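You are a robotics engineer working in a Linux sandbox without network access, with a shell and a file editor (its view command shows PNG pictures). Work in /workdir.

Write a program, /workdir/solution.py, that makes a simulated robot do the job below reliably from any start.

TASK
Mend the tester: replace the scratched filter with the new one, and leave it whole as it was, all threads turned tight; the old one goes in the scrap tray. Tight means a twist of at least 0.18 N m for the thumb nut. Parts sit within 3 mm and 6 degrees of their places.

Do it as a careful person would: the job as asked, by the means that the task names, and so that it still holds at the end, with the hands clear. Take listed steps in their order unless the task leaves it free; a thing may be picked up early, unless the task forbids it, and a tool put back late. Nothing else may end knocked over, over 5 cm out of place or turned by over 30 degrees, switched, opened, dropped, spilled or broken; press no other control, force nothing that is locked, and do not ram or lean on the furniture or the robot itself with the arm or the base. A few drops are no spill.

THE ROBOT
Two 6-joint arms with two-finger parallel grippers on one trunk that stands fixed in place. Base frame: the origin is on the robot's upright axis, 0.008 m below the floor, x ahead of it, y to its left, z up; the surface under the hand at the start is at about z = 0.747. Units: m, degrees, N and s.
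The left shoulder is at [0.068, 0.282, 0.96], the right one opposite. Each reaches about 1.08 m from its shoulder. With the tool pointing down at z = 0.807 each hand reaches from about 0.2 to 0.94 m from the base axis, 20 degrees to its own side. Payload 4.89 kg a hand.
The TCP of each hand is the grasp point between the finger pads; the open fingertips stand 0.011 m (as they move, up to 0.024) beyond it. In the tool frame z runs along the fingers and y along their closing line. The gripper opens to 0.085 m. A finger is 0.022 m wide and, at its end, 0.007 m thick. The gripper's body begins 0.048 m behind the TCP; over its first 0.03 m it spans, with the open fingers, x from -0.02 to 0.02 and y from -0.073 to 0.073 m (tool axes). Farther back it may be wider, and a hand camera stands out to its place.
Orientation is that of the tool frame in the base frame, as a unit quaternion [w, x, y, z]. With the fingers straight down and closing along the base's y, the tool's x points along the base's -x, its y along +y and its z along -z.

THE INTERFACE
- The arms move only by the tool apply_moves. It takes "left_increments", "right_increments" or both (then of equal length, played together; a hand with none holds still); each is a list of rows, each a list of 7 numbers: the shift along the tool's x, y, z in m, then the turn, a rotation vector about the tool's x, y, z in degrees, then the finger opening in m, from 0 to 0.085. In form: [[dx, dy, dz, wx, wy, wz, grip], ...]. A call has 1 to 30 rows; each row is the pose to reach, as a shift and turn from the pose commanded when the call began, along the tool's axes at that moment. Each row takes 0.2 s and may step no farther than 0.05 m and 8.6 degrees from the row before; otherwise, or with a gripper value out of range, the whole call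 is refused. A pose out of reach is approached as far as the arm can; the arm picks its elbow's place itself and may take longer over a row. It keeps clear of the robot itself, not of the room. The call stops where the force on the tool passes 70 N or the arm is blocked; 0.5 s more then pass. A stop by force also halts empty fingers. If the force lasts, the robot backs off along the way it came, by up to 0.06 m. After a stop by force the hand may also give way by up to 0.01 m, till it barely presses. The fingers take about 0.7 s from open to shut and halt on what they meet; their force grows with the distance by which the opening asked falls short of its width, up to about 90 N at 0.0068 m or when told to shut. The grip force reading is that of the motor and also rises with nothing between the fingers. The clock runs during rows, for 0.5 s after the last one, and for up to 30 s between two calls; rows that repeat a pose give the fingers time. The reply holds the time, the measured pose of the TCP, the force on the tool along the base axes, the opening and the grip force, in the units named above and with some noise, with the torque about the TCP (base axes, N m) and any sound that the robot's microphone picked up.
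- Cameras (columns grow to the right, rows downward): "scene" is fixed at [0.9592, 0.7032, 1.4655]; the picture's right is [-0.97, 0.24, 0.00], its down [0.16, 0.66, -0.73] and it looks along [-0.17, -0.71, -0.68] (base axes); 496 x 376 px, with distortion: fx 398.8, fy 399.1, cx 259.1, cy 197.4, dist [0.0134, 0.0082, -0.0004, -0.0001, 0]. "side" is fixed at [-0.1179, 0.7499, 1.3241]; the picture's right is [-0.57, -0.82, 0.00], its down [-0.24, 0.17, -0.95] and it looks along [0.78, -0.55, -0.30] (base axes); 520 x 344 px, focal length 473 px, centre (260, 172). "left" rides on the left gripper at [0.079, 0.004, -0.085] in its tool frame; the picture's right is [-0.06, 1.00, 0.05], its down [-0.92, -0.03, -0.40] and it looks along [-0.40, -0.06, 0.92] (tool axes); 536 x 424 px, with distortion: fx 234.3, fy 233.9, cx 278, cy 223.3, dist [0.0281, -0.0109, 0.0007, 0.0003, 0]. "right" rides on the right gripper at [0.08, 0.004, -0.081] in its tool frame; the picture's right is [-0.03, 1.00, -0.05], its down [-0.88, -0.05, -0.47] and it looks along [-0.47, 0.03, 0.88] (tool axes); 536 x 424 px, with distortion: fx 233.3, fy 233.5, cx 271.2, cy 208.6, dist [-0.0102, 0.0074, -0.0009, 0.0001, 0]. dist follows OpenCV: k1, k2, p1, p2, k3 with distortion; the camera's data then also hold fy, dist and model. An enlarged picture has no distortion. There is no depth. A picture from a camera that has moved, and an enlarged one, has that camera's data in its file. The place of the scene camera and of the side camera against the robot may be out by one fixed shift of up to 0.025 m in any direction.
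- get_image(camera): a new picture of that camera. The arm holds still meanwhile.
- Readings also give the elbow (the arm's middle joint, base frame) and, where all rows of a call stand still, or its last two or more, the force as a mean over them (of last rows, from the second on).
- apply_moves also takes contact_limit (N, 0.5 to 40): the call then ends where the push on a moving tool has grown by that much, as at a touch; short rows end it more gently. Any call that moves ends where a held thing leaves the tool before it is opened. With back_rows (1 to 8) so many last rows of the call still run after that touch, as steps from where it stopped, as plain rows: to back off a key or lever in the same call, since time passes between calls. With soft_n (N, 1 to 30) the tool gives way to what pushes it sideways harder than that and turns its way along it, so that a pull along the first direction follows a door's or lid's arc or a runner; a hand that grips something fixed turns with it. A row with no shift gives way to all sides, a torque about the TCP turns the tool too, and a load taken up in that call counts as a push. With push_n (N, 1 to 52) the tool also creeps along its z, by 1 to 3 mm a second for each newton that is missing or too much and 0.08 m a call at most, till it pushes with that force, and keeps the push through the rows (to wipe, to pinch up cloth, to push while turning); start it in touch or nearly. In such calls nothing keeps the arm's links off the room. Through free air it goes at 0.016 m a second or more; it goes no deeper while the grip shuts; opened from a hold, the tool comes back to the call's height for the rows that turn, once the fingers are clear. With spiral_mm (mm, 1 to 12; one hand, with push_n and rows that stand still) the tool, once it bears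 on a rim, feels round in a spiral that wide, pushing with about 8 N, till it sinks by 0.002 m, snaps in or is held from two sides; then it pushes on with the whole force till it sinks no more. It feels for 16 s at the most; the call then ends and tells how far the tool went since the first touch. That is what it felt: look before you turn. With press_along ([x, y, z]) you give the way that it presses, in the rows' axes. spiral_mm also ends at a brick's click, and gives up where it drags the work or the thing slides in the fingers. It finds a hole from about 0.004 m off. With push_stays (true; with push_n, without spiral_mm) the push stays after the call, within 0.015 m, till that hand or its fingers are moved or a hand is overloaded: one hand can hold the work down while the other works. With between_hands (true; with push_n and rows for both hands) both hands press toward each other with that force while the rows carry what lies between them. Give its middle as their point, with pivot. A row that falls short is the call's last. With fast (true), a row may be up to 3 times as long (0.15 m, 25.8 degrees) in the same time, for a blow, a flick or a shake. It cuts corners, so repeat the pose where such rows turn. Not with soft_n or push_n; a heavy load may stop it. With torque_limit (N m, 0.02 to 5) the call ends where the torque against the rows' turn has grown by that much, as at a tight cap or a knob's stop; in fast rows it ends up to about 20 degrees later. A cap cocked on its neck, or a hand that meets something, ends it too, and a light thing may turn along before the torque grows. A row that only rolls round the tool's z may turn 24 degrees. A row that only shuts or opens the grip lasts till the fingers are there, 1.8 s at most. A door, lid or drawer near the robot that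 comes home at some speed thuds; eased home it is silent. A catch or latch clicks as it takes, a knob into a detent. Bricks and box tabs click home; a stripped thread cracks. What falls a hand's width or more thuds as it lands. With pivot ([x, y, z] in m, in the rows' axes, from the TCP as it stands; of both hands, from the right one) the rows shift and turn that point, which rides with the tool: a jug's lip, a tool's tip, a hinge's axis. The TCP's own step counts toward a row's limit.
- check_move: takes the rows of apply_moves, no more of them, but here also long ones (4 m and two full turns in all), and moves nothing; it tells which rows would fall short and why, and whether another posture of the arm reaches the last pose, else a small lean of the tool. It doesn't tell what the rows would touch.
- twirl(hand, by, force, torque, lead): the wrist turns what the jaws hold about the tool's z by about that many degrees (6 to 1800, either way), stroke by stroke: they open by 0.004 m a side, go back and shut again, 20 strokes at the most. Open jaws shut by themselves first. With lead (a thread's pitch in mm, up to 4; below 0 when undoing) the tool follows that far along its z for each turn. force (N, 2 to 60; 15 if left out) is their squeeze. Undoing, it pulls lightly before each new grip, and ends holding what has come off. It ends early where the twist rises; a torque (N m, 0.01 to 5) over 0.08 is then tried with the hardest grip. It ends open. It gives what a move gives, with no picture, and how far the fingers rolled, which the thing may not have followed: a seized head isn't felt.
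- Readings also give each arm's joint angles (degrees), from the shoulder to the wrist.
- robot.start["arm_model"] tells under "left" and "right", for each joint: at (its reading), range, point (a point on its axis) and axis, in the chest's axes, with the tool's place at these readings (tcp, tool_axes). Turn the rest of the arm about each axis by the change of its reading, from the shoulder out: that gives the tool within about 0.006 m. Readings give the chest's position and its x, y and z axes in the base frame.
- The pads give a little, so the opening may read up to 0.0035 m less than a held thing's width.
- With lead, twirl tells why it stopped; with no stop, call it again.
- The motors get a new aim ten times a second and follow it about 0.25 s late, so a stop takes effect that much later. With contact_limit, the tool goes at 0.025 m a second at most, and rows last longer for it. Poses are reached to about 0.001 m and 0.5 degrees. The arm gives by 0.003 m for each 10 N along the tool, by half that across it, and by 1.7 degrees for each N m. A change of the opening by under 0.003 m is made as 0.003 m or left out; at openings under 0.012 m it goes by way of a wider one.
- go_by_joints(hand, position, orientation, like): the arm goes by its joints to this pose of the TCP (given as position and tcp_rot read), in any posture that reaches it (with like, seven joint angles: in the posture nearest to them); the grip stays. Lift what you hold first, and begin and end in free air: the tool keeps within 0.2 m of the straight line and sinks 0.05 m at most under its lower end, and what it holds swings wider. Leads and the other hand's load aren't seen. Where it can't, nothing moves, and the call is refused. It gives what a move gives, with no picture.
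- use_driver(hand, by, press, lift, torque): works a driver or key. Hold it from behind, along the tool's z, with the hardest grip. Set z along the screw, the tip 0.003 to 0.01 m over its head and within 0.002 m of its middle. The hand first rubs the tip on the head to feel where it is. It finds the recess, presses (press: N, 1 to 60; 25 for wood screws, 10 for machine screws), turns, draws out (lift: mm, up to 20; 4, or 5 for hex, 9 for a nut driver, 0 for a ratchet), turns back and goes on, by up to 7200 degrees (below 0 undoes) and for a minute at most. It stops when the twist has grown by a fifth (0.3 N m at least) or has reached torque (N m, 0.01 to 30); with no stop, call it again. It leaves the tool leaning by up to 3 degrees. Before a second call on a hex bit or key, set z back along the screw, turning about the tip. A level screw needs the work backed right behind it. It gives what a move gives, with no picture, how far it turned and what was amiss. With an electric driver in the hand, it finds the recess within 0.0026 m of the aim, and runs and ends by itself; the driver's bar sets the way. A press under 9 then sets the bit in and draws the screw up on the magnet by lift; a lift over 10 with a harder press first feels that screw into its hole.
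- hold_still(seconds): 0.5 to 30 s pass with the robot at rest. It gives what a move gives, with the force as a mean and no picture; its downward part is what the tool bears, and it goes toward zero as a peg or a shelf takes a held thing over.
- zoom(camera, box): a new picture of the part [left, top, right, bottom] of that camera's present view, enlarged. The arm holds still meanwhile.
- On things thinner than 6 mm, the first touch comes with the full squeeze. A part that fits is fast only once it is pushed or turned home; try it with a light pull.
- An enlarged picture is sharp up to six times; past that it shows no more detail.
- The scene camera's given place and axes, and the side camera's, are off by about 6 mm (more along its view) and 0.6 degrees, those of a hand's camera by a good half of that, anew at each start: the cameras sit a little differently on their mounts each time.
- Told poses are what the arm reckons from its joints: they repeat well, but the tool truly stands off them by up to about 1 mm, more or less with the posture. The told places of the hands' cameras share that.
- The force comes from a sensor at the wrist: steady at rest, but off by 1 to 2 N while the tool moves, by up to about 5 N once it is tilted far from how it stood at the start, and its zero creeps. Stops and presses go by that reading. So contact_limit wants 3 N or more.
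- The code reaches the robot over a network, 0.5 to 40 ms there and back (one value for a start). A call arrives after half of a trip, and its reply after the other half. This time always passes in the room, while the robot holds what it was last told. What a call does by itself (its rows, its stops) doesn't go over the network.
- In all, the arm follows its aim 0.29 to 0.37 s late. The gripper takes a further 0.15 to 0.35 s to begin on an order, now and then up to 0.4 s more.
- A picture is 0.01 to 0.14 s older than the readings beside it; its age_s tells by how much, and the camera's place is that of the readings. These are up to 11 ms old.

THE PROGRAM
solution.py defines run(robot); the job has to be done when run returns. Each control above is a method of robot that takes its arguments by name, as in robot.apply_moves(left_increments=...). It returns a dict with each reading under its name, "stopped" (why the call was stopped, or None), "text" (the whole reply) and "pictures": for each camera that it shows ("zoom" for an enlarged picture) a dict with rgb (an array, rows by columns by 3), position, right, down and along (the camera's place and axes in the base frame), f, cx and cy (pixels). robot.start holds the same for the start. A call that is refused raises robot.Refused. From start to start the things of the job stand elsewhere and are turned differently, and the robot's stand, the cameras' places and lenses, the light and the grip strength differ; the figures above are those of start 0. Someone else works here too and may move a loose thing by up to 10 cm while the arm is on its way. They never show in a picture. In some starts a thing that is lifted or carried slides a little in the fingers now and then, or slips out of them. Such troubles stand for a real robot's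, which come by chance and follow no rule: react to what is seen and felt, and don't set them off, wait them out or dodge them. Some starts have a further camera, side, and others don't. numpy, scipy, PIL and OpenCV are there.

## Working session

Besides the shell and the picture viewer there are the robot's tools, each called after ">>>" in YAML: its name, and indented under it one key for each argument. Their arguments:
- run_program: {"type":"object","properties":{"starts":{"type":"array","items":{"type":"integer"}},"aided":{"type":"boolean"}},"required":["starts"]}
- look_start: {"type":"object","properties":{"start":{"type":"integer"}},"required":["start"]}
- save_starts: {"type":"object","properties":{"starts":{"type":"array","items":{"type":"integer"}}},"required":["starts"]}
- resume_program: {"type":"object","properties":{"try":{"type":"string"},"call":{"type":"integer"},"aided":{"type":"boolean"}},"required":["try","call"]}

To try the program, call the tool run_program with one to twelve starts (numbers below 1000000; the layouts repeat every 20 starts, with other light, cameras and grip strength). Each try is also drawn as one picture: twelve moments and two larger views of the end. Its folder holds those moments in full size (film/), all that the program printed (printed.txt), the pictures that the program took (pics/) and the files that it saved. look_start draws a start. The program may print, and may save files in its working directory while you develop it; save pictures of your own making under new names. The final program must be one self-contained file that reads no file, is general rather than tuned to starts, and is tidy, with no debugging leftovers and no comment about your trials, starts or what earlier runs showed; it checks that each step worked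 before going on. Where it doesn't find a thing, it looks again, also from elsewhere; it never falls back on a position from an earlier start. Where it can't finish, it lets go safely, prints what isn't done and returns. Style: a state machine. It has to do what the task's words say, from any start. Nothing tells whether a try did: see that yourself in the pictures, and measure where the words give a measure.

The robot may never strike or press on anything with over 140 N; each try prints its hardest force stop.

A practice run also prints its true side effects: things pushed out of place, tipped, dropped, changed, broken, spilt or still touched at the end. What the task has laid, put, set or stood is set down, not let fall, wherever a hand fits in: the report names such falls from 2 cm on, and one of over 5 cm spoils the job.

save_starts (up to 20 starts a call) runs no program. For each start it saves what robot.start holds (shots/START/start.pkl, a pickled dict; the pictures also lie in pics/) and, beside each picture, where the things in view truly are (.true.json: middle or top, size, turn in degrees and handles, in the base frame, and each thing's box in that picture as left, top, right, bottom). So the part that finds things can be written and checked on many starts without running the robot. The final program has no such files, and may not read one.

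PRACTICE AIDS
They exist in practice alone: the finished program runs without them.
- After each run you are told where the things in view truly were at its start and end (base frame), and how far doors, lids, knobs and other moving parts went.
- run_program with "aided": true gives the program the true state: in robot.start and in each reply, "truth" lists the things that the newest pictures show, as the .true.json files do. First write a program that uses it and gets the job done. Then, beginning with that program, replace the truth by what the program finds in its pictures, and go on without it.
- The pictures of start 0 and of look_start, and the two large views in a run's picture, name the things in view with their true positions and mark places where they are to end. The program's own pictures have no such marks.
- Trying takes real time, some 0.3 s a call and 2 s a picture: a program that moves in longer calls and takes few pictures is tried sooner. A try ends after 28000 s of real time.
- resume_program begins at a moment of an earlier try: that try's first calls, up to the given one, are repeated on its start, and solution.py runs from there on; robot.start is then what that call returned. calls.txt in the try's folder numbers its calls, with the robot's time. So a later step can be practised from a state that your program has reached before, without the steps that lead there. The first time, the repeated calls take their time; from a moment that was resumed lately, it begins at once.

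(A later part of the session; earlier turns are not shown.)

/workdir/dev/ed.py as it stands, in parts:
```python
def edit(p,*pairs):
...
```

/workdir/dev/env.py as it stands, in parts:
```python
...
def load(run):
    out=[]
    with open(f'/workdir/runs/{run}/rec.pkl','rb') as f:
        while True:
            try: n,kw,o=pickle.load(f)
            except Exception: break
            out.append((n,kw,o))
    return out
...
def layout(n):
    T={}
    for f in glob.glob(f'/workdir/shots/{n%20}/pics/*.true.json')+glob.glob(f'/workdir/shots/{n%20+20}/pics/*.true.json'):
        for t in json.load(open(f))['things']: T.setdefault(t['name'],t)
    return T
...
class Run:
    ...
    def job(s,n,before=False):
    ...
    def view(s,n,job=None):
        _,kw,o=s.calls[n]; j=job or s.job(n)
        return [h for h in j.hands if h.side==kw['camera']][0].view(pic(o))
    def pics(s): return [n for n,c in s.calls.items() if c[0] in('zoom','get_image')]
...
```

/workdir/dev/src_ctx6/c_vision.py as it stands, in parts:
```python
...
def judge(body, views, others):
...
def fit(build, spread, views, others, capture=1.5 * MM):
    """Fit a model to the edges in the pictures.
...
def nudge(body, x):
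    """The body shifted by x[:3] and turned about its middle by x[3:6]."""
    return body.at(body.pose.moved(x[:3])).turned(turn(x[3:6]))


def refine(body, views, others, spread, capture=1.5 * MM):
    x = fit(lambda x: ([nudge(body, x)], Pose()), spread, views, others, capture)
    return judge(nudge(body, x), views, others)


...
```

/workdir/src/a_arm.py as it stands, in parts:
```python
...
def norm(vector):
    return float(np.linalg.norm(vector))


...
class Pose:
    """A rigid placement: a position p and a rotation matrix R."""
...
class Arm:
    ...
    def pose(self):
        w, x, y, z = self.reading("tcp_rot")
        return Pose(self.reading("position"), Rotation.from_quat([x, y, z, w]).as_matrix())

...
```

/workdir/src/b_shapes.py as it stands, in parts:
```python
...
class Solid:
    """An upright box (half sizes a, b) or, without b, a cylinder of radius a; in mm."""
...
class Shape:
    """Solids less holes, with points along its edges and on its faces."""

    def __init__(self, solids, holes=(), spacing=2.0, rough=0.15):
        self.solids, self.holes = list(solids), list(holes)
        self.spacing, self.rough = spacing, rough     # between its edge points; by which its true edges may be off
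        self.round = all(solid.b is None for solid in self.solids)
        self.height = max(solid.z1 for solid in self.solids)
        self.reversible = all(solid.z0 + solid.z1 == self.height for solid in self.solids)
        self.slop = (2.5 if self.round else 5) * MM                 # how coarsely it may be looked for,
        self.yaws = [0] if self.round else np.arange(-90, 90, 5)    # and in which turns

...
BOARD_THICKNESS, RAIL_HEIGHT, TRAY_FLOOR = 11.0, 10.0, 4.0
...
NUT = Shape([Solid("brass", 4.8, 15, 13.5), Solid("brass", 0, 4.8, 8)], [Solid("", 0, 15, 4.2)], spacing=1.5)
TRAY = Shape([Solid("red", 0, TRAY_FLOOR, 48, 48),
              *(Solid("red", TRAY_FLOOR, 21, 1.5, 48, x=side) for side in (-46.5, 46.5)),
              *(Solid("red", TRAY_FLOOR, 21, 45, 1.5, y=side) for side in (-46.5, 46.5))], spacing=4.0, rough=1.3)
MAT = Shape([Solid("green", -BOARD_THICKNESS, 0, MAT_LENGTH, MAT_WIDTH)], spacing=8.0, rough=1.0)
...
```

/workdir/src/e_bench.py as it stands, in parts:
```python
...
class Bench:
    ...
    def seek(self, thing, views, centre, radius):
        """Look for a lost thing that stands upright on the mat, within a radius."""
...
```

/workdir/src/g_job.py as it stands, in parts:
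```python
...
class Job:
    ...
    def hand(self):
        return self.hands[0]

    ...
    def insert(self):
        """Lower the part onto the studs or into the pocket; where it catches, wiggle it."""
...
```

```bash
cd /workdir && for f in dev/exp1.py dev/exp2.py dev/exp3.py dev/exp4.py dev/exp7.py dev/exp8.py; do echo "## $f"; cat $f | cut -c1-220 | head -30; done; awk '/#890 /,/#925 /' runs/029_start165/log.txt | cut -c1-150
```

```text
## dev/exp1.py
def experiment(job):
    h=job.hand
    def go(*r,n=3): h.play([list(r)]*n); note(h.reading('ft_torque'),REC.things('scratched filter'),REC.things('tester base'))
    go(0,0,-1.8*MM,0,0,0)
    job.look_at(job.part)
    for k in range(3): go(0,0,0,0,0,3)
    for k in range(6): go(0,0,0,0,0,-3)
    go(0,0,0,0,0,8)
    go(0,0,0,0,2,0); go(0,0,0,0,-4,0); go(0,0,0,0,2,0)
    go(0,0,-2*MM,0,0,0)
    job.look_at(job.part)
    go(0,0,3.8*MM,0,0,0)
    h.grip(0.06); go(0,0,-0.5*MM,0,0,0); h.grip(0.048); go(0,0,-4*MM,0,0,0,n=5)
## dev/exp2.py
def experiment(job):
    h=job.hand; pick=job.plan.pick; part=job.part
    def say(): note(h.reading('ft_torque'),REC.things('scratched filter'),REC.things('tester base'))
    job.unclasp(); h.move(pick.raised(0.09)); h.move(pick,step=5*MM,contact_limit=4.0); h.feel()
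    for top in (5,8,11,14):
        h.move(pick,rest=2); h.grip(part.width-5*MM); h.feel(); say()
        heel=np.array([-11*MM,0,fingertip(part.width)])
        R=turn([0,top,0]); p=pick@Pose(heel-R@heel,R); h.move(p.raised(-1*MM),step=0.5*MM,rest=2); say()
        for k in range(1,7):
            h.move(p.raised(k*MM),rest=2); say()
            if h.reading('mean force')[2]<-4: break
        h.move(p.raised(1*MM),rest=2)
        job.unclasp(); h.move(pick,rest=2); say()
    job.look_at(job.part)
## dev/exp3.py
_rng=np.random.default_rng()
def _carry(self):
    hand,part,plan,bench=self.hand,self.part,self.plan,self.bench
    place=self.planner.stance(hand,part,plan.target,hand.hold,plan.goal is Goal.SEAT,play=2*MM)
    if part is bench.new: place=place.raised(0.09)
    route=self.planner.route(hand,place.raised(0.035))
    if len(route)>2: hand.move(route[0]); route=route[1:]
    path=hand.line(hand.aim,route[0],0.025)
    k=int(_rng.integers(1,max(2,min(len(path),22)-1)))
    rows=[]
    for i,p in enumerate(path[:k+3]):
        s=hand.aim.inverse()@p; rows.append([*map(float,np.r_[s.p,turn_vector(s.R)]),float(hand.opening if i<k else part.width+4*MM)])
    hand.link.call('apply_moves',**{hand.side+'_increments':rows}); hand.aim=hand.pose
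    hand.load=None; hand.opening=0.085; part.pose=hand.pose@hand.hold; bench.scrap.append(part); self.tries=0
    note('STATE','DROPPED',part.name,self)
    hand.move(hand.within_reach(hand.pose.at_height(max(hand.pose.p[2],bench.floor+0.2))),rest=5)
    seen=[]
    def around(point,zoom):
        b=bench.board.pose; out=b.R[:,1]*np.sign(b.R[:,1]@b.p)
        above=Pose(point,FINGERS_DOWN).at_height(bench.height(STUD_TOP))
        for roll,shift in ((100,(0.01,0,0.07)),(0,(-0.08,0.11,0.09)),(0,(-0.08,-0.11,0.09)),(-100,(0.01,0,0.07)))[::1 if zoom else -1]:
            d=hand.arm_bearing(above)[0]+roll; p=level(above.p,d)(shift); p=p-out*max((p-b.p)@out-0.03,0)
            hand.move(hand.within_reach(Pose(p,hand_axes(d)),8*MM),rest=2)
            hand.look(point+zoom*np.vstack([np.eye(3),-np.eye(3)]) if zoom else None); seen.extend(REC.things(part.name))
    around(part.pose.p,0)
    old=[q.middle for q in bench.parts if q is not part and q.name==part.name]
    ts=[t for t in seen if all(norm(o-t['centre'])>0.012 for o in old)]
    if ts:
        t=ts[-1]; note('DROP',part.name,'from',part.middle.round(3),'to',t['centre'],'h',round((t['centre'][2]-bench.floor)/bench.base.mm),'tilt',t['tilt'],'base',bench.base.local(np.array(t['centre'])).round(),'board',b
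        around(np.array(t['centre']),0.06 if part.shape.round else 0.1)
## dev/exp4.py
def experiment(job):
    hand,part,plan,bench=job.hand,job.part,job.plan,job.bench
    rng=np.random.default_rng(1); rel=plan.target.inverse()@plan.place
    for trial in range(9):
        e=np.r_[rng.uniform(-1,1,2)*(1.2 if trial<6 else 2.2),rng.uniform(-.8,.8)]*(trial>0)
        plan.place=plan.target@level([e[0]*MM,e[1]*MM,0],e[2])@rel
        note('TRIAL',e.round(2))
        try: job.insert()
        except Trouble as t: note('TROUBLE',t)
        part.mounted=False; bench.sure.clear()
        hand.move(hand.above(hand.aim,bench.stud_top+0.012),step=5*MM)
        hand.load_has_slid()
## dev/exp7.py
# how much twist a nut bears: go on turning it past tight
def _unscrew(self):
    hand=self.hand; self.screw()
    hand.unclasp(self.part); hand.roll(hand.sweep(-1)); zero=hand.torque; hand.clasp(self.part,HARD); hand.push(6*MM); T=[]
    for i in range(45):
        hand.roll(1.5); T.append(round(hand.torque-zero,2))
        if 'crack' in hand.link.readings['text']: print('CRACK',i); break
    print(T); hand.push(-5*MM); hand.unclasp(self.part); hand.load=None; self.rise(self.bench.stud_top+0.03); hand.look()
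    return State.END
Job.unscrew=_unscrew
## dev/exp8.py
# twist against push: where the base or the pads slip
def _press(hand,force):
    for _ in range(6):
        missing=force-(hand.reading("contact_force")[2]-hand.unloaded)
        if abs(missing)<1.5: break
        hand.push(missing*0.35*MM)
def _unscrew(self):
    hand=self.hand; self.screw(); z=hand.pose.p[2]
    for P in (6,13,22,32):
        hand.unclasp(self.part); hand.move(hand.aim.at_height(z)); hand.roll(hand.sweep(-1)); zero=hand.torque; hand.clasp(self.part,HARD); _press(hand,P); T=[]; s0=hand.pose.p[2]-z; a=hand.aim.p[2]-z
        for i in range(16):
            hand.roll(1.5); T.append(round(100*(hand.torque-zero)))
            if np.median(([0,0]+T)[-3:])>50: break
        F=hand.reading("contact_force")[2]; s=hand.pose.p[2]-z; g=hand.reading('gripper_force')
        _press(hand,0); hand.look()
        print(P,'g',g,'aim %.1f sink %.1f %.1f F %.0f'%(a*1e3,s0*1e3,s*1e3,F),'yaw',[t['yaw'] for t in REC.things('tester base')],*T)
    hand.unclasp(self.part); hand.load=None; self.rise(self.bench.stud_top+0.03)
    return State.END
Job.unscrew=_unscrew
   #890 t=1800.7 l n=30 [0.0 0.0 0.5|0 0 150|22.7] torq=0.1 850.6 121.5 892.0 F -0.5 -0.4 0.5 Tz -0.08 w 26.4 31.2 j 100 stopped:row 15 : the torque g
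   #891 zoom left [190, 255, 298, 340]
nut [-1.7  -1.58  1.86] 0.38
left -1.64
STATE TIGHTEN thumb nut @891
   #892 t=1802.1 l n=1 [0.0 0.0 0.0|0 0 0|34.7] 850.6 121.5 892.0 F -0.67 -0.65 0.29 Tz 0.01 w 35.3 0.6 j 101
   #893 t=1803.0 l n=1 [0.0 0.0 0.0|0 0 0|34.7] 850.6 121.5 892.0 F -0.59 -0.73 0.44 Tz 0.01 w 35.3 0.0 j 101
   #894 t=1805.2 l n=1 [0.0 0.0 0.0|0 0 0|17.7] 850.6 121.6 892.1 F -0.6 -0.68 0.74 Tz 0.05 w 26.4 82.1 j 101
   #895 t=1806.3 l n=2 [0.0 0.0 6.0|0 0 0|17.7] 850.6 121.6 892.1 F -1.3 -0.6 10.0 Tz -0.01 w 26.4 82.7 j 101
   #896 t=1807.2 l n=1 [0.0 0.0 0.0|0 0 2|17.7] 850.7 121.6 892.0 F -2.8 1.1 12.0 Tz 0.11 w 26.4 82.1 j 100
   #897 t=1808.1 l n=1 [0.0 0.0 0.0|0 0 2|17.7] 850.7 121.6 892.0 F -1.7 0.0 10.7 Tz 0.11 w 26.4 82.0 j 98
   #898 t=1809.0 l n=1 [0.0 0.0 0.0|0 0 2|17.7] 850.7 121.6 892.0 F -3.1 0.5 11.9 Tz 0.14 w 26.4 81.8 j 97
   #899 t=1809.9 l n=1 [0.0 0.0 0.0|0 0 2|17.7] 850.8 121.6 892.0 F -2.6 0.2 12.3 Tz 0.16 w 26.4 81.8 j 95
   #900 t=1810.8 l n=1 [0.0 0.0 0.0|0 0 2|17.7] 850.8 121.6 892.0 F -0.5 -0.6 9.6 Tz 0.14 w 26.4 82.6 j 94
   #901 t=1811.7 l n=1 [0.0 0.0 0.0|0 0 2|17.7] 850.9 121.6 892.0 F -3.0 0.2 12.3 Tz 0.18 w 26.4 81.4 j 92
   #902 t=1812.5 l n=1 [0.0 0.0 0.0|0 0 2|17.7] 850.9 121.6 892.0 F -2.6 0.2 11.8 Tz 0.23 w 26.4 82.7 j 91
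   #903 t=1813.5 l n=1 [0.0 0.0 0.0|0 0 2|17.7] 851.0 121.6 892.0 F -1.5 -0.2 10.4 Tz 0.21 w 26.4 82.0 j 89
   #904 t=1814.3 l n=1 [0.0 0.0 0.0|0 0 2|17.7] 851.2 121.5 892.0 F -0.2 -0.9 9.6 Tz 0.22 w 26.4 82.5 j 88
   #905 t=1815.2 l n=1 [0.0 0.0 0.0|0 0 2|17.7] 851.5 121.5 892.2 F -1.5 0.0 10.6 Tz 0.23 w 26.4 82.2 j 87
   #906 t=1816.1 l n=1 [0.0 0.0 0.0|0 0 2|17.7] 851.3 121.4 892.2 F 2.1 -1.7 9.8 Tz 0.23 w 26.4 82.6 j 85
   #907 t=1817.0 l n=1 [0.0 0.0 0.0|0 0 2|17.7] 851.2 121.4 892.2 F 0.4 -2.7 11.0 Tz 0.23 w 26.4 82.4 j 84
   #908 t=1817.9 l n=1 [0.0 0.0 0.0|0 0 2|17.7] 851.0 121.3 892.2 F 0.0 -1.7 10.7 Tz 0.26 w 26.4 81.9 j 82
   #909 t=1818.8 l n=1 [0.0 0.0 0.0|0 0 2|17.7] 851.2 121.3 892.2 F -1.7 0.3 11.7 Tz 0.27 w 26.4 82.2 j 81
   #910 t=1819.9 l n=2 [0.0 0.0 1.5|0 0 0|17.7] 851.2 121.3 892.1 F 0.2 -2.8 12.3 Tz 0.09 w 26.4 82.1 j 80
   #911 t=1820.8 l n=1 [0.0 0.0 0.0|0 0 2|17.7] 851.1 121.2 892.1 F 0.3 -2.5 12.3 Tz 0.24 w 26.4 81.8 j 79
   #912 t=1821.7 l n=1 [0.0 0.0 0.0|0 0 2|17.7] 851.0 121.1 892.1 F 0.3 -2.5 12.6 Tz 0.27 w 26.4 81.9 j 77
   #913 t=1822.7 l n=1 [0.0 0.0 0.0|0 0 2|17.7] 851.0 121.1 892.1 F 0.7 -2.0 12.2 Tz 0.26 w 26.4 81.9 j 76
   #914 t=1823.6 l n=1 [0.0 0.0 0.0|0 0 2|17.7] 851.0 121.2 892.1 F 0.6 -2.9 12.5 Tz 0.22 w 26.4 82.1 j 74
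   #915 t=1824.5 l n=1 [0.0 0.0 0.0|0 0 2|17.7] 850.6 121.0 891.9 F 0.6 -2.9 12.6 Tz 0.24 w 26.4 82.0 j 73
   #916 t=1825.6 l n=2 [0.0 0.0 1.5|0 0 0|17.7] 850.6 121.0 891.9 F 0.0 -2.7 16.3 Tz 0.14 w 26.4 82.1 j 73
   #917 t=1826.5 l n=1 [0.0 0.0 0.0|0 0 2|17.7] 850.7 121.1 891.9 F -1.5 -1.7 15.7 Tz 0.28 w 26.4 81.9 j 72
   #918 t=1827.6 l n=2 [0.0 0.0 1.5|0 0 0|17.7] 850.7 121.1 891.9 F -1.9 -1.6 17.4 Tz 0.19 w 26.4 82.4 j 72
   #919 t=1828.5 l n=1 [0.0 0.0 0.0|0 0 2|17.7] 850.9 121.3 891.9 F -0.9 -1.9 17.0 Tz 0.31 w 26.4 81.2 j 70
   #920 t=1829.5 l n=2 [0.0 0.0 1.5|0 0 0|17.7] 850.9 121.3 891.9 F -0.8 -1.6 20.1 Tz 0.16 w 26.4 82.1 j 70
   #921 t=1830.4 l n=1 [0.0 0.0 0.0|0 0 2|17.7] 850.9 121.3 891.9 F -1.5 -1.4 20.7 Tz 0.36 w 26.4 81.6 j 69
twist 0.27 0.1 12.0 [([0.851, 0.121, 0.874], -177.0, 0), ([0.827, 0.005, 0.874], -62.0, 0)] [([0.839, 0.063, 0.815], -102.0, 0)]
   #922 t=1831.5 l n=2 [0.0 0.0 -11.9|0 0 0|17.7] 850.9 121.3 891.9 F 1.9 -2.9 0.8 Tz 0.24 w 26.4 81.6 j 68
STATE RELEASE thumb nut @922
   #923 t=1832.8 l n=1 [0.0 0.0 0.0|0 0 0|34.7] 850.5 122.1 891.9 F 0.22 -1.4 0.61 Tz 0.01 w 34.7 0.1 j 68
   #924 t=1834.1 l n=3 [-0.1 -0.0 -15.5|0 -0 -0|34.7] 850.6 122.0 907.1 F -0.9 -0.6 0.0 Tz -0.01 w 34.7 0.0 j 68
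STATE VERIFY thumb nut @924
   #925 t=1835.8 l n=5 [-0.1 -0.1 -25.0|0 0 0|34.7] 850.6 121.9 932.7 F -0.59 -0.53 -0.11 Tz -0.01 w 34.7 0.0 j 68
```

```bash
cd /workdir && for d in runs/024_*; do echo $d; cat $d/printed.txt | cut -c1-200; done; grep -h -A4 "^STATE UNSCREW" runs/028_start1[34]*/log.txt | cut -c1-150 | head -40
```

```text
runs/024_start100
6 g 53.8 aim -3.0 sink -0.1 -0.4 F 3 yaw [-111.0] 13 22 15 23 19 26 27 22 19 24 21 14 17 20 20 13
13 g 54.7 aim -6.3 sink 0.1 -0.4 F 11 yaw [-120.0] 17 28 34 27 26 27 29 28 33 31 23 33 40 43 38 45
22 g 51.7 aim -13.1 sink -0.3 -3.2 F 16 yaw [-121.0] 33 24 16 14 21 17 20 17 24 29 20 25 34 44 56 65
32 g 53.9 aim -21.2 sink -3.1 -3.2 F 31 yaw [-121.0] 51 72
runs/024_start103
6 g 25.8 aim -3.0 sink -0.3 -0.5 F 6 yaw [-108.0] 9 10 11 12 13 16 18 20 22 21 23 27 30 29 31 31
13 g 27.5 aim -7.2 sink -0.3 -2.4 F 10 yaw [-108.0] 33 36 42 40 37 30 34 34 34 34 31 30 32 30 28 27
22 g 27.1 aim -12.0 sink -0.3 -2.7 F 16 yaw [-108.0] 18 19 24 31 38 39 35 24 26 24 28 37 43 48 25 36
32 g 27.8 aim -19.3 sink -2.7 -2.8 F 32 yaw [-108.0] 35 43 66 59
runs/024_start104
6 g 30.7 aim -2.9 sink 0.1 0.0 F 6 yaw [-93.0] 12 13 14 18 12 21 25 28 27 33 38 35 37 41 42 42
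13 g 35.5 aim -5.9 sink 0.0 -1.5 F 7 yaw [-93.0] 29 29 27 15 23 20 25 16 24 25 31 43 45 48 54 53
22 g 34.1 aim -11.3 sink 0.2 -3.4 F 15 yaw [-93.0] 32 32 32 28 24 16 14 18 19 17 15 22 25 21 20 19
32 g 36.4 aim -19.0 sink -2.7 -3.5 F 28 yaw [-93.0] 21 45 33 31 62 39 53
runs/024_start26
6 g 35.6 aim -1.8 sink 0.1 -0.1 F 6 yaw [-90.0] 11 9 18 21 22 26 23 25 21 22 28 36 34 28 30 19
13 g 33.2 aim -6.4 sink -0.1 -1.7 F 9 yaw [-91.0] 35 37 37 38 33 34 31 30 28 25 21 17 13 25 28 31
22 g 33.2 aim -11.4 sink 0.3 -3.8 F 15 yaw [-92.0] 34 35 38 33 36 34 30 27 14 22 15 23 22 12 9 21
32 g 34.2 aim -19.8 sink -4.1 -4.3 F 28 yaw [-95.0] 17 22 20 19 22 28 37 44 45 56 28 40 59 65
STATE UNSCREW thumb nut @26
   #27 t=60.5 l n=1 [0.0 0.0 0.0|0 0 0|17.9] 797.3 193.8 896.5 F 0.28 0.04 0.79 Tz 0.03 w 26.0 30.1 j -45
   #28 t=61.6 l n=2 [0.0 0.0 4.0|0 0 0|17.9] 797.3 193.8 896.5 F -1.2 0.4 8.2 Tz 0.03 w 26.0 29.7 j -45
   #29 t=64.3 l n=10 [0.0 0.0 -0.0|0 0 -30|17.9] 797.3 193.8 896.6 F -1.7 0.5 10.1 Tz -0.01 w 26.0 30.0 j -16
   #30 t=65.3 l n=2 [0.0 0.0 -4.0|0 0 0|17.9] 797.3 193.8 896.6 F -0.3 0.5 2.8 Tz -0.01 w 26.0 30.6 j -16
--
STATE UNSCREW thumb nut @89
   #90 t=181.2 l n=1 [0.0 0.0 0.0|0 0 0|17.9] 843.1 83.6 896.3 F 0.11 0.05 0.44 Tz 0.0 w 26.0 30.1 j -38
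   #91 t=182.3 l n=2 [0.0 0.0 4.0|0 0 0|17.9] 843.1 83.6 896.3 F -1.1 0.7 7.1 Tz 0.01 w 26.0 30.7 j -38
   #92 t=185.0 l n=10 [0.0 0.0 -0.0|0 0 -30|17.9] 843.1 83.6 896.4 F -1.0 0.9 7.8 Tz -0.02 w 26.0 29.9 j -8
   #93 t=186.1 l n=2 [0.0 0.0 -4.0|0 0 0|17.9] 843.1 83.6 896.4 F 0.4 0.2 0.9 Tz 0.0 w 26.0 30.3 j -8
--
STATE UNSCREW thumb nut @26
   #27 t=60.6 l n=1 [0.0 0.0 0.0|0 0 0|16.3] 888.2 165.4 892.5 F 0.11 0.56 0.94 Tz 0.01 w 25.3 88.9 j 72
   #28 t=61.6 l n=2 [0.0 0.0 4.0|0 0 0|16.3] 888.2 165.4 892.5 F -0.7 0.3 7.8 Tz 0.02 w 25.3 89.3 j 72
   #29 t=64.2 l n=10 [0.0 0.0 -0.0|0 0 -30|16.3] 888.3 165.5 892.6 F -0.7 0.8 7.6 Tz 0.0 w 25.3 89.2 j 102
   #30 t=65.2 l n=2 [0.0 0.0 -4.0|0 0 0|16.3] 888.3 165.4 892.6 F 0.0 0.3 0.6 Tz 0.01 w 25.3 88.6 j 102
--
STATE UNSCREW thumb nut @89
   #90 t=178.2 l n=1 [0.0 0.0 0.0|0 0 0|16.3] 865.8 55.5 893.9 F -0.07 0.29 0.3 Tz 0.01 w 25.3 88.7 j -71
   #91 t=179.3 l n=2 [0.0 0.0 4.0|0 0 0|16.3] 865.8 55.5 893.9 F -0.3 0.3 7.0 Tz 0.01 w 25.3 88.7 j -71
   #92 t=181.9 l n=10 [0.0 0.0 -0.0|0 0 -30|16.3] 865.6 55.3 894.0 F -3.2 2.6 9.4 Tz 0.0 w 25.3 88.2 j -41
   #93 t=182.9 l n=2 [0.0 0.0 -4.0|0 0 0|16.3] 865.5 55.4 894.0 F 0.3 0.0 2.9 Tz 0.02 w 25.3 88.7 j -41
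--
STATE UNSCREW thumb nut @26
   #27 t=59.1 l n=1 [0.0 0.0 0.0|0 0 0|16.0] 809.4 128.0 882.9 F 1.36 0.7 -0.49 Tz 0.0 w 24.8 43.0 j -30
   #28 t=60.1 l n=2 [0.0 0.0 4.0|0 0 0|16.0] 809.4 128.0 882.9 F -0.6 0.7 6.8 Tz -0.02 w 24.8 42.5 j -30
   #29 t=62.8 l n=10 [0.0 0.0 -0.0|0 0 -30|16.0] 809.2 127.8 883.0 F -1.3 -0.1 7.5 Tz -0.02 w 24.8 42.9 j 0
   #30 t=63.8 l n=2 [0.0 0.0 -4.0|0 0 0|16.0] 809.2 127.8 883.0 F 0.2 -0.6 0.0 Tz -0.01 w 24.8 42.7 j 0
--
STATE UNSCREW thumb nut @90
   #91 t=178.9 l n=1 [0.0 0.0 0.0|0 0 0|16.0] 871.0 34.9 882.4 F -0.72 -0.53 -0.66 Tz 0.0 w 24.8 43.2 j -24
   #92 t=180.0 l n=2 [0.0 0.0 4.0|0 0 0|16.0] 870.9 34.9 882.4 F -1.1 -2.6 5.6 Tz 0.02 w 24.8 43.3 j -24
   #93 t=182.6 l n=10 [0.0 0.0 -0.0|0 0 -30|16.0] 870.9 35.1 882.5 F -1.0 0.6 5.8 Tz -0.02 w 24.8 43.4 j 5
   #94 t=183.7 l n=2 [0.0 0.0 -4.0|0 0 0|16.0] 870.9 35.1 882.5 F -0.5 0.3 -0.6 Tz -0.02 w 24.8 43.6 j 5
--
STATE UNSCREW thumb nut @26
   #27 t=59.6 r n=1 [0.0 0.0 0.0|0 0 0|16.2] 711.1 -39.5 884.0 F 0.02 0.29 0.55 Tz 0.02 w 25.0 91.7 j -37
   #28 t=60.7 r n=2 [0.0 0.0 4.0|0 0 0|16.2] 711.0 -39.5 884.0 F -1.3 -0.3 8.4 Tz 0.02 w 25.0 90.9 j -36
   #29 t=63.5 r n=10 [0.0 0.0 -0.0|0 0 -30|16.2] 711.0 -39.4 884.0 F -2.3 -0.5 7.4 Tz -0.03 w 25.0 91.2 j -66
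```

```bash
cd /workdir && cat > dev/jumps.py <<'EOF'
exec(open('/workdir/dev/env.py').read())
for d in sorted(glob.glob('/workdir/runs/*')):
    name=os.path.basename(d)
    if not os.path.exists(d+'/rec.pkl'): continue
    L=load(name); last={}; out=[]; first=None
    for c,kw,o in L:
        T=o.get('truth') or []
        for t in T:
            if t['name'] in('tester base','scrap tray','scrap','new filter'):
                x=np.array(t.get('centre',t.get('top')))
                k=t['name']
                if k=='tester base':
                    y=np.r_[x*1e3,t['yaw']]; first=y if first is None else first
                if k in last and norm(x-last[k])>0.015 and abs(x[2]-last[k][2])<0.003 and x[2]<0.83 and (k!='new filter' or x[2]<0.77): out.append(f"#{o['n']} {k} {((x-last[k])*1e3).round()}")
                last[k]=x
    if len(L)>300 or out: print(name,len(L),(y-first).round() if first is not None else '',*out)
EOF
python dev/jumps.py | cut -c1-200
```

```text
Traceback (most recent call last):
  File "/workdir/dev/jumps.py", line 14, in <module>
    if k in last and norm(x-last[k])>0.015 and abs(x[2]-last[k][2])<0.003 and x[2]<0.83 and (k!='new filter' or x[2]<0.77): out.append(f"#{o['n']} {k} {((x-last[k])*1e3).round()}")
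                                                                                                                                           ~^^^^^
KeyError: 'n'
```

```bash
cd /workdir && sed -i "s/o\['n'\]/o.get('n')/" dev/jumps.py && python dev/jumps.py | cut -c1-200
```

```text
005_start13 59 [0. 0. 0. 0.] #None new filter [ 58. -16.   0.]
007_start0 10449 [ 0.  0.  0. -1.]
007_start6 310 [-1.  0.  0.  1.]
010_start0 250 [1. 0. 0. 0.] #247 new filter [-63. -74.   0.]
010_start4 307 [1. 1. 0. 0.]
011_start13 581 [-1.  1.  0. -1.]
011_start4 544 [ 0.  2.  0. -1.]
011_start6 330 [0. 0. 0. 3.]
011_start8 261 [ -7. -35.   0.  -6.] #239 new filter [ 58. -86.   0.]
015_start0 300 [ 1. -1.  0. -2.] #297 new filter [-32. -52.   0.]
015_start1 338 [-5.  3.  0.  2.]
015_start10 330 [0. 0. 0. 0.]
015_start12 329 [-1.  0.  0.  0.]
015_start15 340 [1. 1. 0. 0.]
015_start9 333 [ 1. -2.  0. -2.]
016_start1 659 [ 2. -1.  0. -1.]
016_start11 540 [0. 0. 0. 0.]
016_start15 556 [1. 1. 0. 0.]
016_start2 603 [ 0. -2.  0. -1.]
016_start3 557 [ 1.  0.  0. -1.]
016_start8 641 [-3. -6.  0.  8.] #319 new filter [-86. -37.   0.]
018_start16 423 [-1.  0.  0.  0.]
018_start19 753 [0. 0. 0. 0.]
018_start24 502 [ 0.  0.  0. -1.]
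018_start30 348 [-1. -1.  0.  0.]
019_start20 855 [ 0.  1.  0. -2.]
019_start25 879 [ 0. -2.  0.  0.]
019_start32 881 [-1.  1.  0.  0.]
019_start36 503 [-22. -75.   0.  -8.] #454 tester base [-21. -74.   0.]
019_start37 778 [ 5. -1.  0. -4.]
019_start38 531 [-3.  0.  0.  5.]
020_start21 346 [0. 0. 0. 1.]
020_start22 390 [ 0. -1.  0.  0.]
020_start23 385 [0. 0. 0. 0.]
020_start8 643 [-1.  1.  0.  1.]
021_start21 937 [-1. -2.  0.  0.]
021_start22 978 [0. 0. 0. 0.]
021_start23 682 [-1.  0.  0.  0.]
021_start26 763 [ 0.  2.  0. -1.]
023_start100 620 [ 14.  -1.   0. -18.]
023_start101 581 [-1.  0.  0.  0.]
023_start102 550 [2. 0. 0. 0.]
023_start103 556 [ 0. -1.  0. -1.]
023_start104 566 [ 1. -1.  0. -1.]
023_start105 748 [-1. -4.  0. -1.]
023_start106 608 [ 0. -1.  0. -1.]
023_start107 554 [-2. -1.  0. -1.]
023_start108 577 [0. 1. 0. 0.] #275 new filter [-55. -48.   0.]
023_start109 595 [0. 0. 0. 0.]
025_start110 818 [ 0. -2.  0.  0.]
025_start111 548 [0. 0. 0. 0.]
025_start112 559 [-1.  1.  0.  0.]
025_start113 621 [ 0. -1.  0. -1.]
025_start114 614 [ 0.  0.  0. -4.]
025_start115 575 [ 0.  2.  0. -1.]
025_start116 625 [1. 1. 0. 0.]
025_start117 592 [ 0. -1.  0. -1.]
025_start118 572 [ 0.  1.  0. -1.]
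025_start119 653 [ 0.  0.  0. -1.]
027_start120 956 [ 0. -1.  0. -1.]
027_start122 862 [ 0.  0.  0. -1.]
027_start124 757 [ 1.  0.  0. -1.]
027_start127 831 [ 5. -1.  0.  5.]
027_start130 572 [ 4. -2.  0. -1.]
027_start133 1243 [-1.  0.  0. -1.]
027_start135 819 [ 0.  1.  0. -1.]
027_start138 801 [1. 0. 0. 0.]
028_start139 613 [ 0.  2.  0. -1.]
028_start140 581 [ 0. -1.  0. -1.]
028_start141 625 [1. 0. 0. 0.]
028_start143 581 [ 12.  -4.   0. -11.]
028_start145 601 [-2.  1.  0. -4.]
028_start147 560 [-6. -4.  0. -1.]
028_start149 604 [  5.   0.   0. -10.]
028_start159 582 [-5.  0.  0. -5.]
029_start127 838 [ 0.  1.  0. -2.]
029_start150 574 [0. 0. 0. 0.]
029_start151 847 [0. 0. 0. 1.]
029_start154 901 [ 1. -1.  0. -3.]
029_start156 623 [ 0. -1.  0.  1.]
029_start160 824 [ 2.  3.  0. -1.]
029_start165 944 [ -9.   2.   0. -14.]
```

```bash
cd /workdir && rm -rf dev/src_ctx7 && cp -r src dev/src_ctx7 && cat dev/ed.py && python - <<'EOF'
import sys; sys.path.insert(0,'/workdir/dev')
from ed import edit
edit('src/b_shapes.py',
('''    def __init__(self, solids, holes=(), spacing=2.0, rough=0.15):''','''    def __init__(self, solids, holes=(), spacing=2.0, rough=0.15, growth=0.0):'''),
('''        self.round = all(solid.b is None for solid in self.solids)
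''','''        self.growth = growth                          # by what share its size may differ, unless it is of the kit
        self.round = all(solid.b is None for solid in self.solids)
'''),
('''TRAY = Shape([Solid("red", 0, TRAY_FLOOR, 48, 48),
              *(Solid("red", TRAY_FLOOR, 21, 1.5, 48, x=side) for side in (-46.5, 46.5)),
              *(Solid("red", TRAY_FLOOR, 21, 45, 1.5, y=side) for side in (-46.5, 46.5))], spacing=4.0, rough=1.3)''',
'''TRAY = Shape([Solid("red", 0, TRAY_FLOOR, 47.5, 47.5),
              *(Solid("red", TRAY_FLOOR, 21, 1.5, 47.5, x=side) for side in (-46, 46)),
              *(Solid("red", TRAY_FLOOR, 21, 44.5, 1.5, y=side) for side in (-46, 46))], spacing=4.0, rough=1.3, growth=0.03)'''))
edit('src/c_vision.py',
('''    x = fit(lambda x: ([nudge(body, x)], Pose()), spread, views, others, capture)
    return judge(nudge(body, x), views, others)
''','''    def changed(x):
        return replace(nudge(body, x), scale=body.scale + x[6])

    best = fit(lambda x: ([changed(x)], Pose()), [*spread, body.shape.growth], views, others, capture)
    return judge(changed(best), views, others)
'''))
EOF
cat > dev/t_tray2.py <<'EOF'
exec(open('/workdir/dev/env.py').read())
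import builtins
for d in sorted(glob.glob('/workdir/runs/02[3589]_*')):
    name=os.path.basename(d); r=Run(name)
    n=[s[0] for s in r.S if s[1]=='CHOOSE'][0]; j=r.job(n); b=j.bench
    views=[r.view(k,j) for k in r.pics()[:2]]
    T=layout(int(name.split('start')[1]))
    out=[]
    b.lost=[b.tray,b.new]
    for th in (b.tray,b.new):
        N=[]; note=lambda *a: N.append(a)
        b.seek(th,views,b.board.pose.p,0.4)
        best=max(N,key=lambda a:a[3]*(1+a[4])*min(1,.4+a[5]))
        t=T['scrap']['top'] if th is b.tray else T['new filter']['centre']
        out.append(f"{'LOST' if th in b.lost else 'ok  '} {((th.pose.p-t)[:2]*1e3).round()} {best[3:]}")
    print(name,j.hand.side,*out)
EOF
python dev/t_tray2.py
```

```text
def edit(p,*pairs):
    p='/workdir/'+p; s=open(p).read()
    for a,b in pairs:
        if isinstance(a,tuple):
            i=s.index(a[0]); k=s.index(a[1],i+1) if a[1] else len(s); s=s[:i]+b+s[k:]
        else:
            assert a in s,(p,a); s=s.replace(a,b)
    open(p,'w').write(s)
023_start100 left ok   [-1.  0.] (0.77, 0.94, 1.0) ok   [-2.  1.] (0.75, 0.99, 0.69)
023_start101 left ok   [1. 1.] (0.72, 0.85, 1.0) ok   [-1.  2.] (0.72, 0.99, 0.7)
023_start102 right ok   [-0. -1.] (0.67, 0.9, 0.98) ok   [ 2. -2.] (0.68, 0.99, 0.88)
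023_start103 right ok   [ 0. -1.] (0.71, 0.91, 1.0) ok   [-2. -1.] (0.59, 0.97, 0.69)
023_start104 left ok   [3. 4.] (0.65, 0.82, 0.95) ok   [-0.  3.] (0.46, 0.99, 0.88)
023_start105 left ok   [ 2. -3.] (0.67, 0.84, 1.0) ok   [-1.  1.] (0.64, 1.0, 0.69)
023_start106 right ok   [-2. -2.] (0.62, 0.85, 1.0) ok   [-2.  4.] (0.48, 0.94, 0.88)
023_start107 left ok   [-1.  4.] (0.58, 0.8, 1.0) ok   [-1.  3.] (0.66, 0.97, 0.69)
023_start108 left ok   [-4.  0.] (0.7, 0.86, 0.96) ok   [-5. -0.] (0.57, 0.97, 0.69)
023_start109 left ok   [6. 2.] (0.65, 0.88, 0.93) ok   [5. 3.] (0.52, 0.98, 0.69)
025_start110 left ok   [ 0. -1.] (0.67, 0.76, 1.0) ok   [-0.  0.] (0.62, 1.0, 0.84)
025_start111 left ok   [-1. -2.] (0.56, 0.89, 0.96) ok   [-3.  7.] (0.84, 1.0, 0.69)
025_start112 left ok   [ 1. -3.] (0.71, 0.86, 1.0) ok   [ 0. -1.] (0.75, 1.0, 0.7)
025_start113 left ok   [ 4. -2.] (0.7, 0.78, 1.0) ok   [ 1. -0.] (0.53, 0.95, 0.88)
025_start114 left ok   [-2. -3.] (0.55, 0.83, 1.0) ok   [ 4. -7.] (0.57, 0.97, 0.69)
025_start115 left ok   [4. 0.] (0.68, 0.86, 1.0) ok   [5. 5.] (0.52, 0.92, 0.61)
025_start116 left ok   [-1. -0.] (0.72, 0.97, 0.8) ok   [-4.  1.] (0.66, 0.99, 0.69)
025_start117 left ok   [ 6. -1.] (0.72, 0.77, 0.97) ok   [-1.  3.] (0.52, 0.98, 0.88)
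025_start118 left ok   [ 5. -3.] (0.7, 0.95, 1.0) ok   [1. 1.] (0.59, 1.0, 0.69)
025_start119 left ok   [-1. -2.] (0.61, 0.89, 0.97) ok   [-1.  1.] (0.48, 1.0, 0.88)
028_start139 left ok   [-4. -1.] (0.56, 0.88, 1.0) ok   [-1.  1.] (0.53, 0.98, 0.88)
028_start140 left ok   [2. 2.] (0.78, 0.95, 1.0) ok   [-2.  2.] (0.66, 1.0, 0.69)
028_start141 left ok   [-1.  0.] (0.73, 0.86, 1.0) ok   [-2.  1.] (0.66, 0.98, 0.88)
028_start143 right ok   [-0. -0.] (0.65, 0.97, 0.83) ok   [-2.  0.] (0.55, 0.95, 0.69)
028_start145 left ok   [-2. -1.] (0.79, 0.9, 1.0) ok   [-1.  1.] (0.59, 0.97, 0.69)
028_start147 left ok   [-4. -4.] (0.58, 0.81, 1.0) ok   [-6. -3.] (0.58, 0.99, 0.69)
028_start149 left ok   [ 0. -3.] (0.68, 0.85, 1.0) ok   [1. 3.] (0.49, 0.98, 0.69)
028_start159 left ok   [1. 1.] (0.6, 0.57, 0.95) ok   [1. 1.] (0.53, 0.95, 0.88)
029_start127 left ok   [-1.  4.] (0.63, 0.91, 0.97) ok   [-2.  2.] (0.62, 1.0, 0.69)
029_start130 left ok   [-2.  2.] (0.7, 0.79, 0.88) ok   [-1.  3.] (0.45, 1.0, 0.88)
029_start150 left ok   [ 4. -3.] (0.71, 0.89, 0.97) ok   [-1.  0.] (0.48, 1.0, 0.74)
029_start151 left ok   [ 2. -1.] (0.66, 0.88, 1.0) ok   [1. 2.] (0.81, 1.0, 0.69)
029_start154 left ok   [ 2. -8.] (0.64, 0.93, 1.0) ok   [ 1. -3.] (0.55, 0.95, 0.69)
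029_start156 left ok   [-2.  1.] (0.7, 0.95, 0.81) ok   [-4.  1.] (0.52, 1.0, 0.69)
029_start160 left ok   [5. 0.] (0.71, 0.85, 1.0) ok   [2. 3.] (0.67, 0.98, 0.69)
029_start165 left ok   [5. 3.] (0.77, 0.85, 1.0) ok   [-1.  1.] (0.64, 1.0, 0.69)
```

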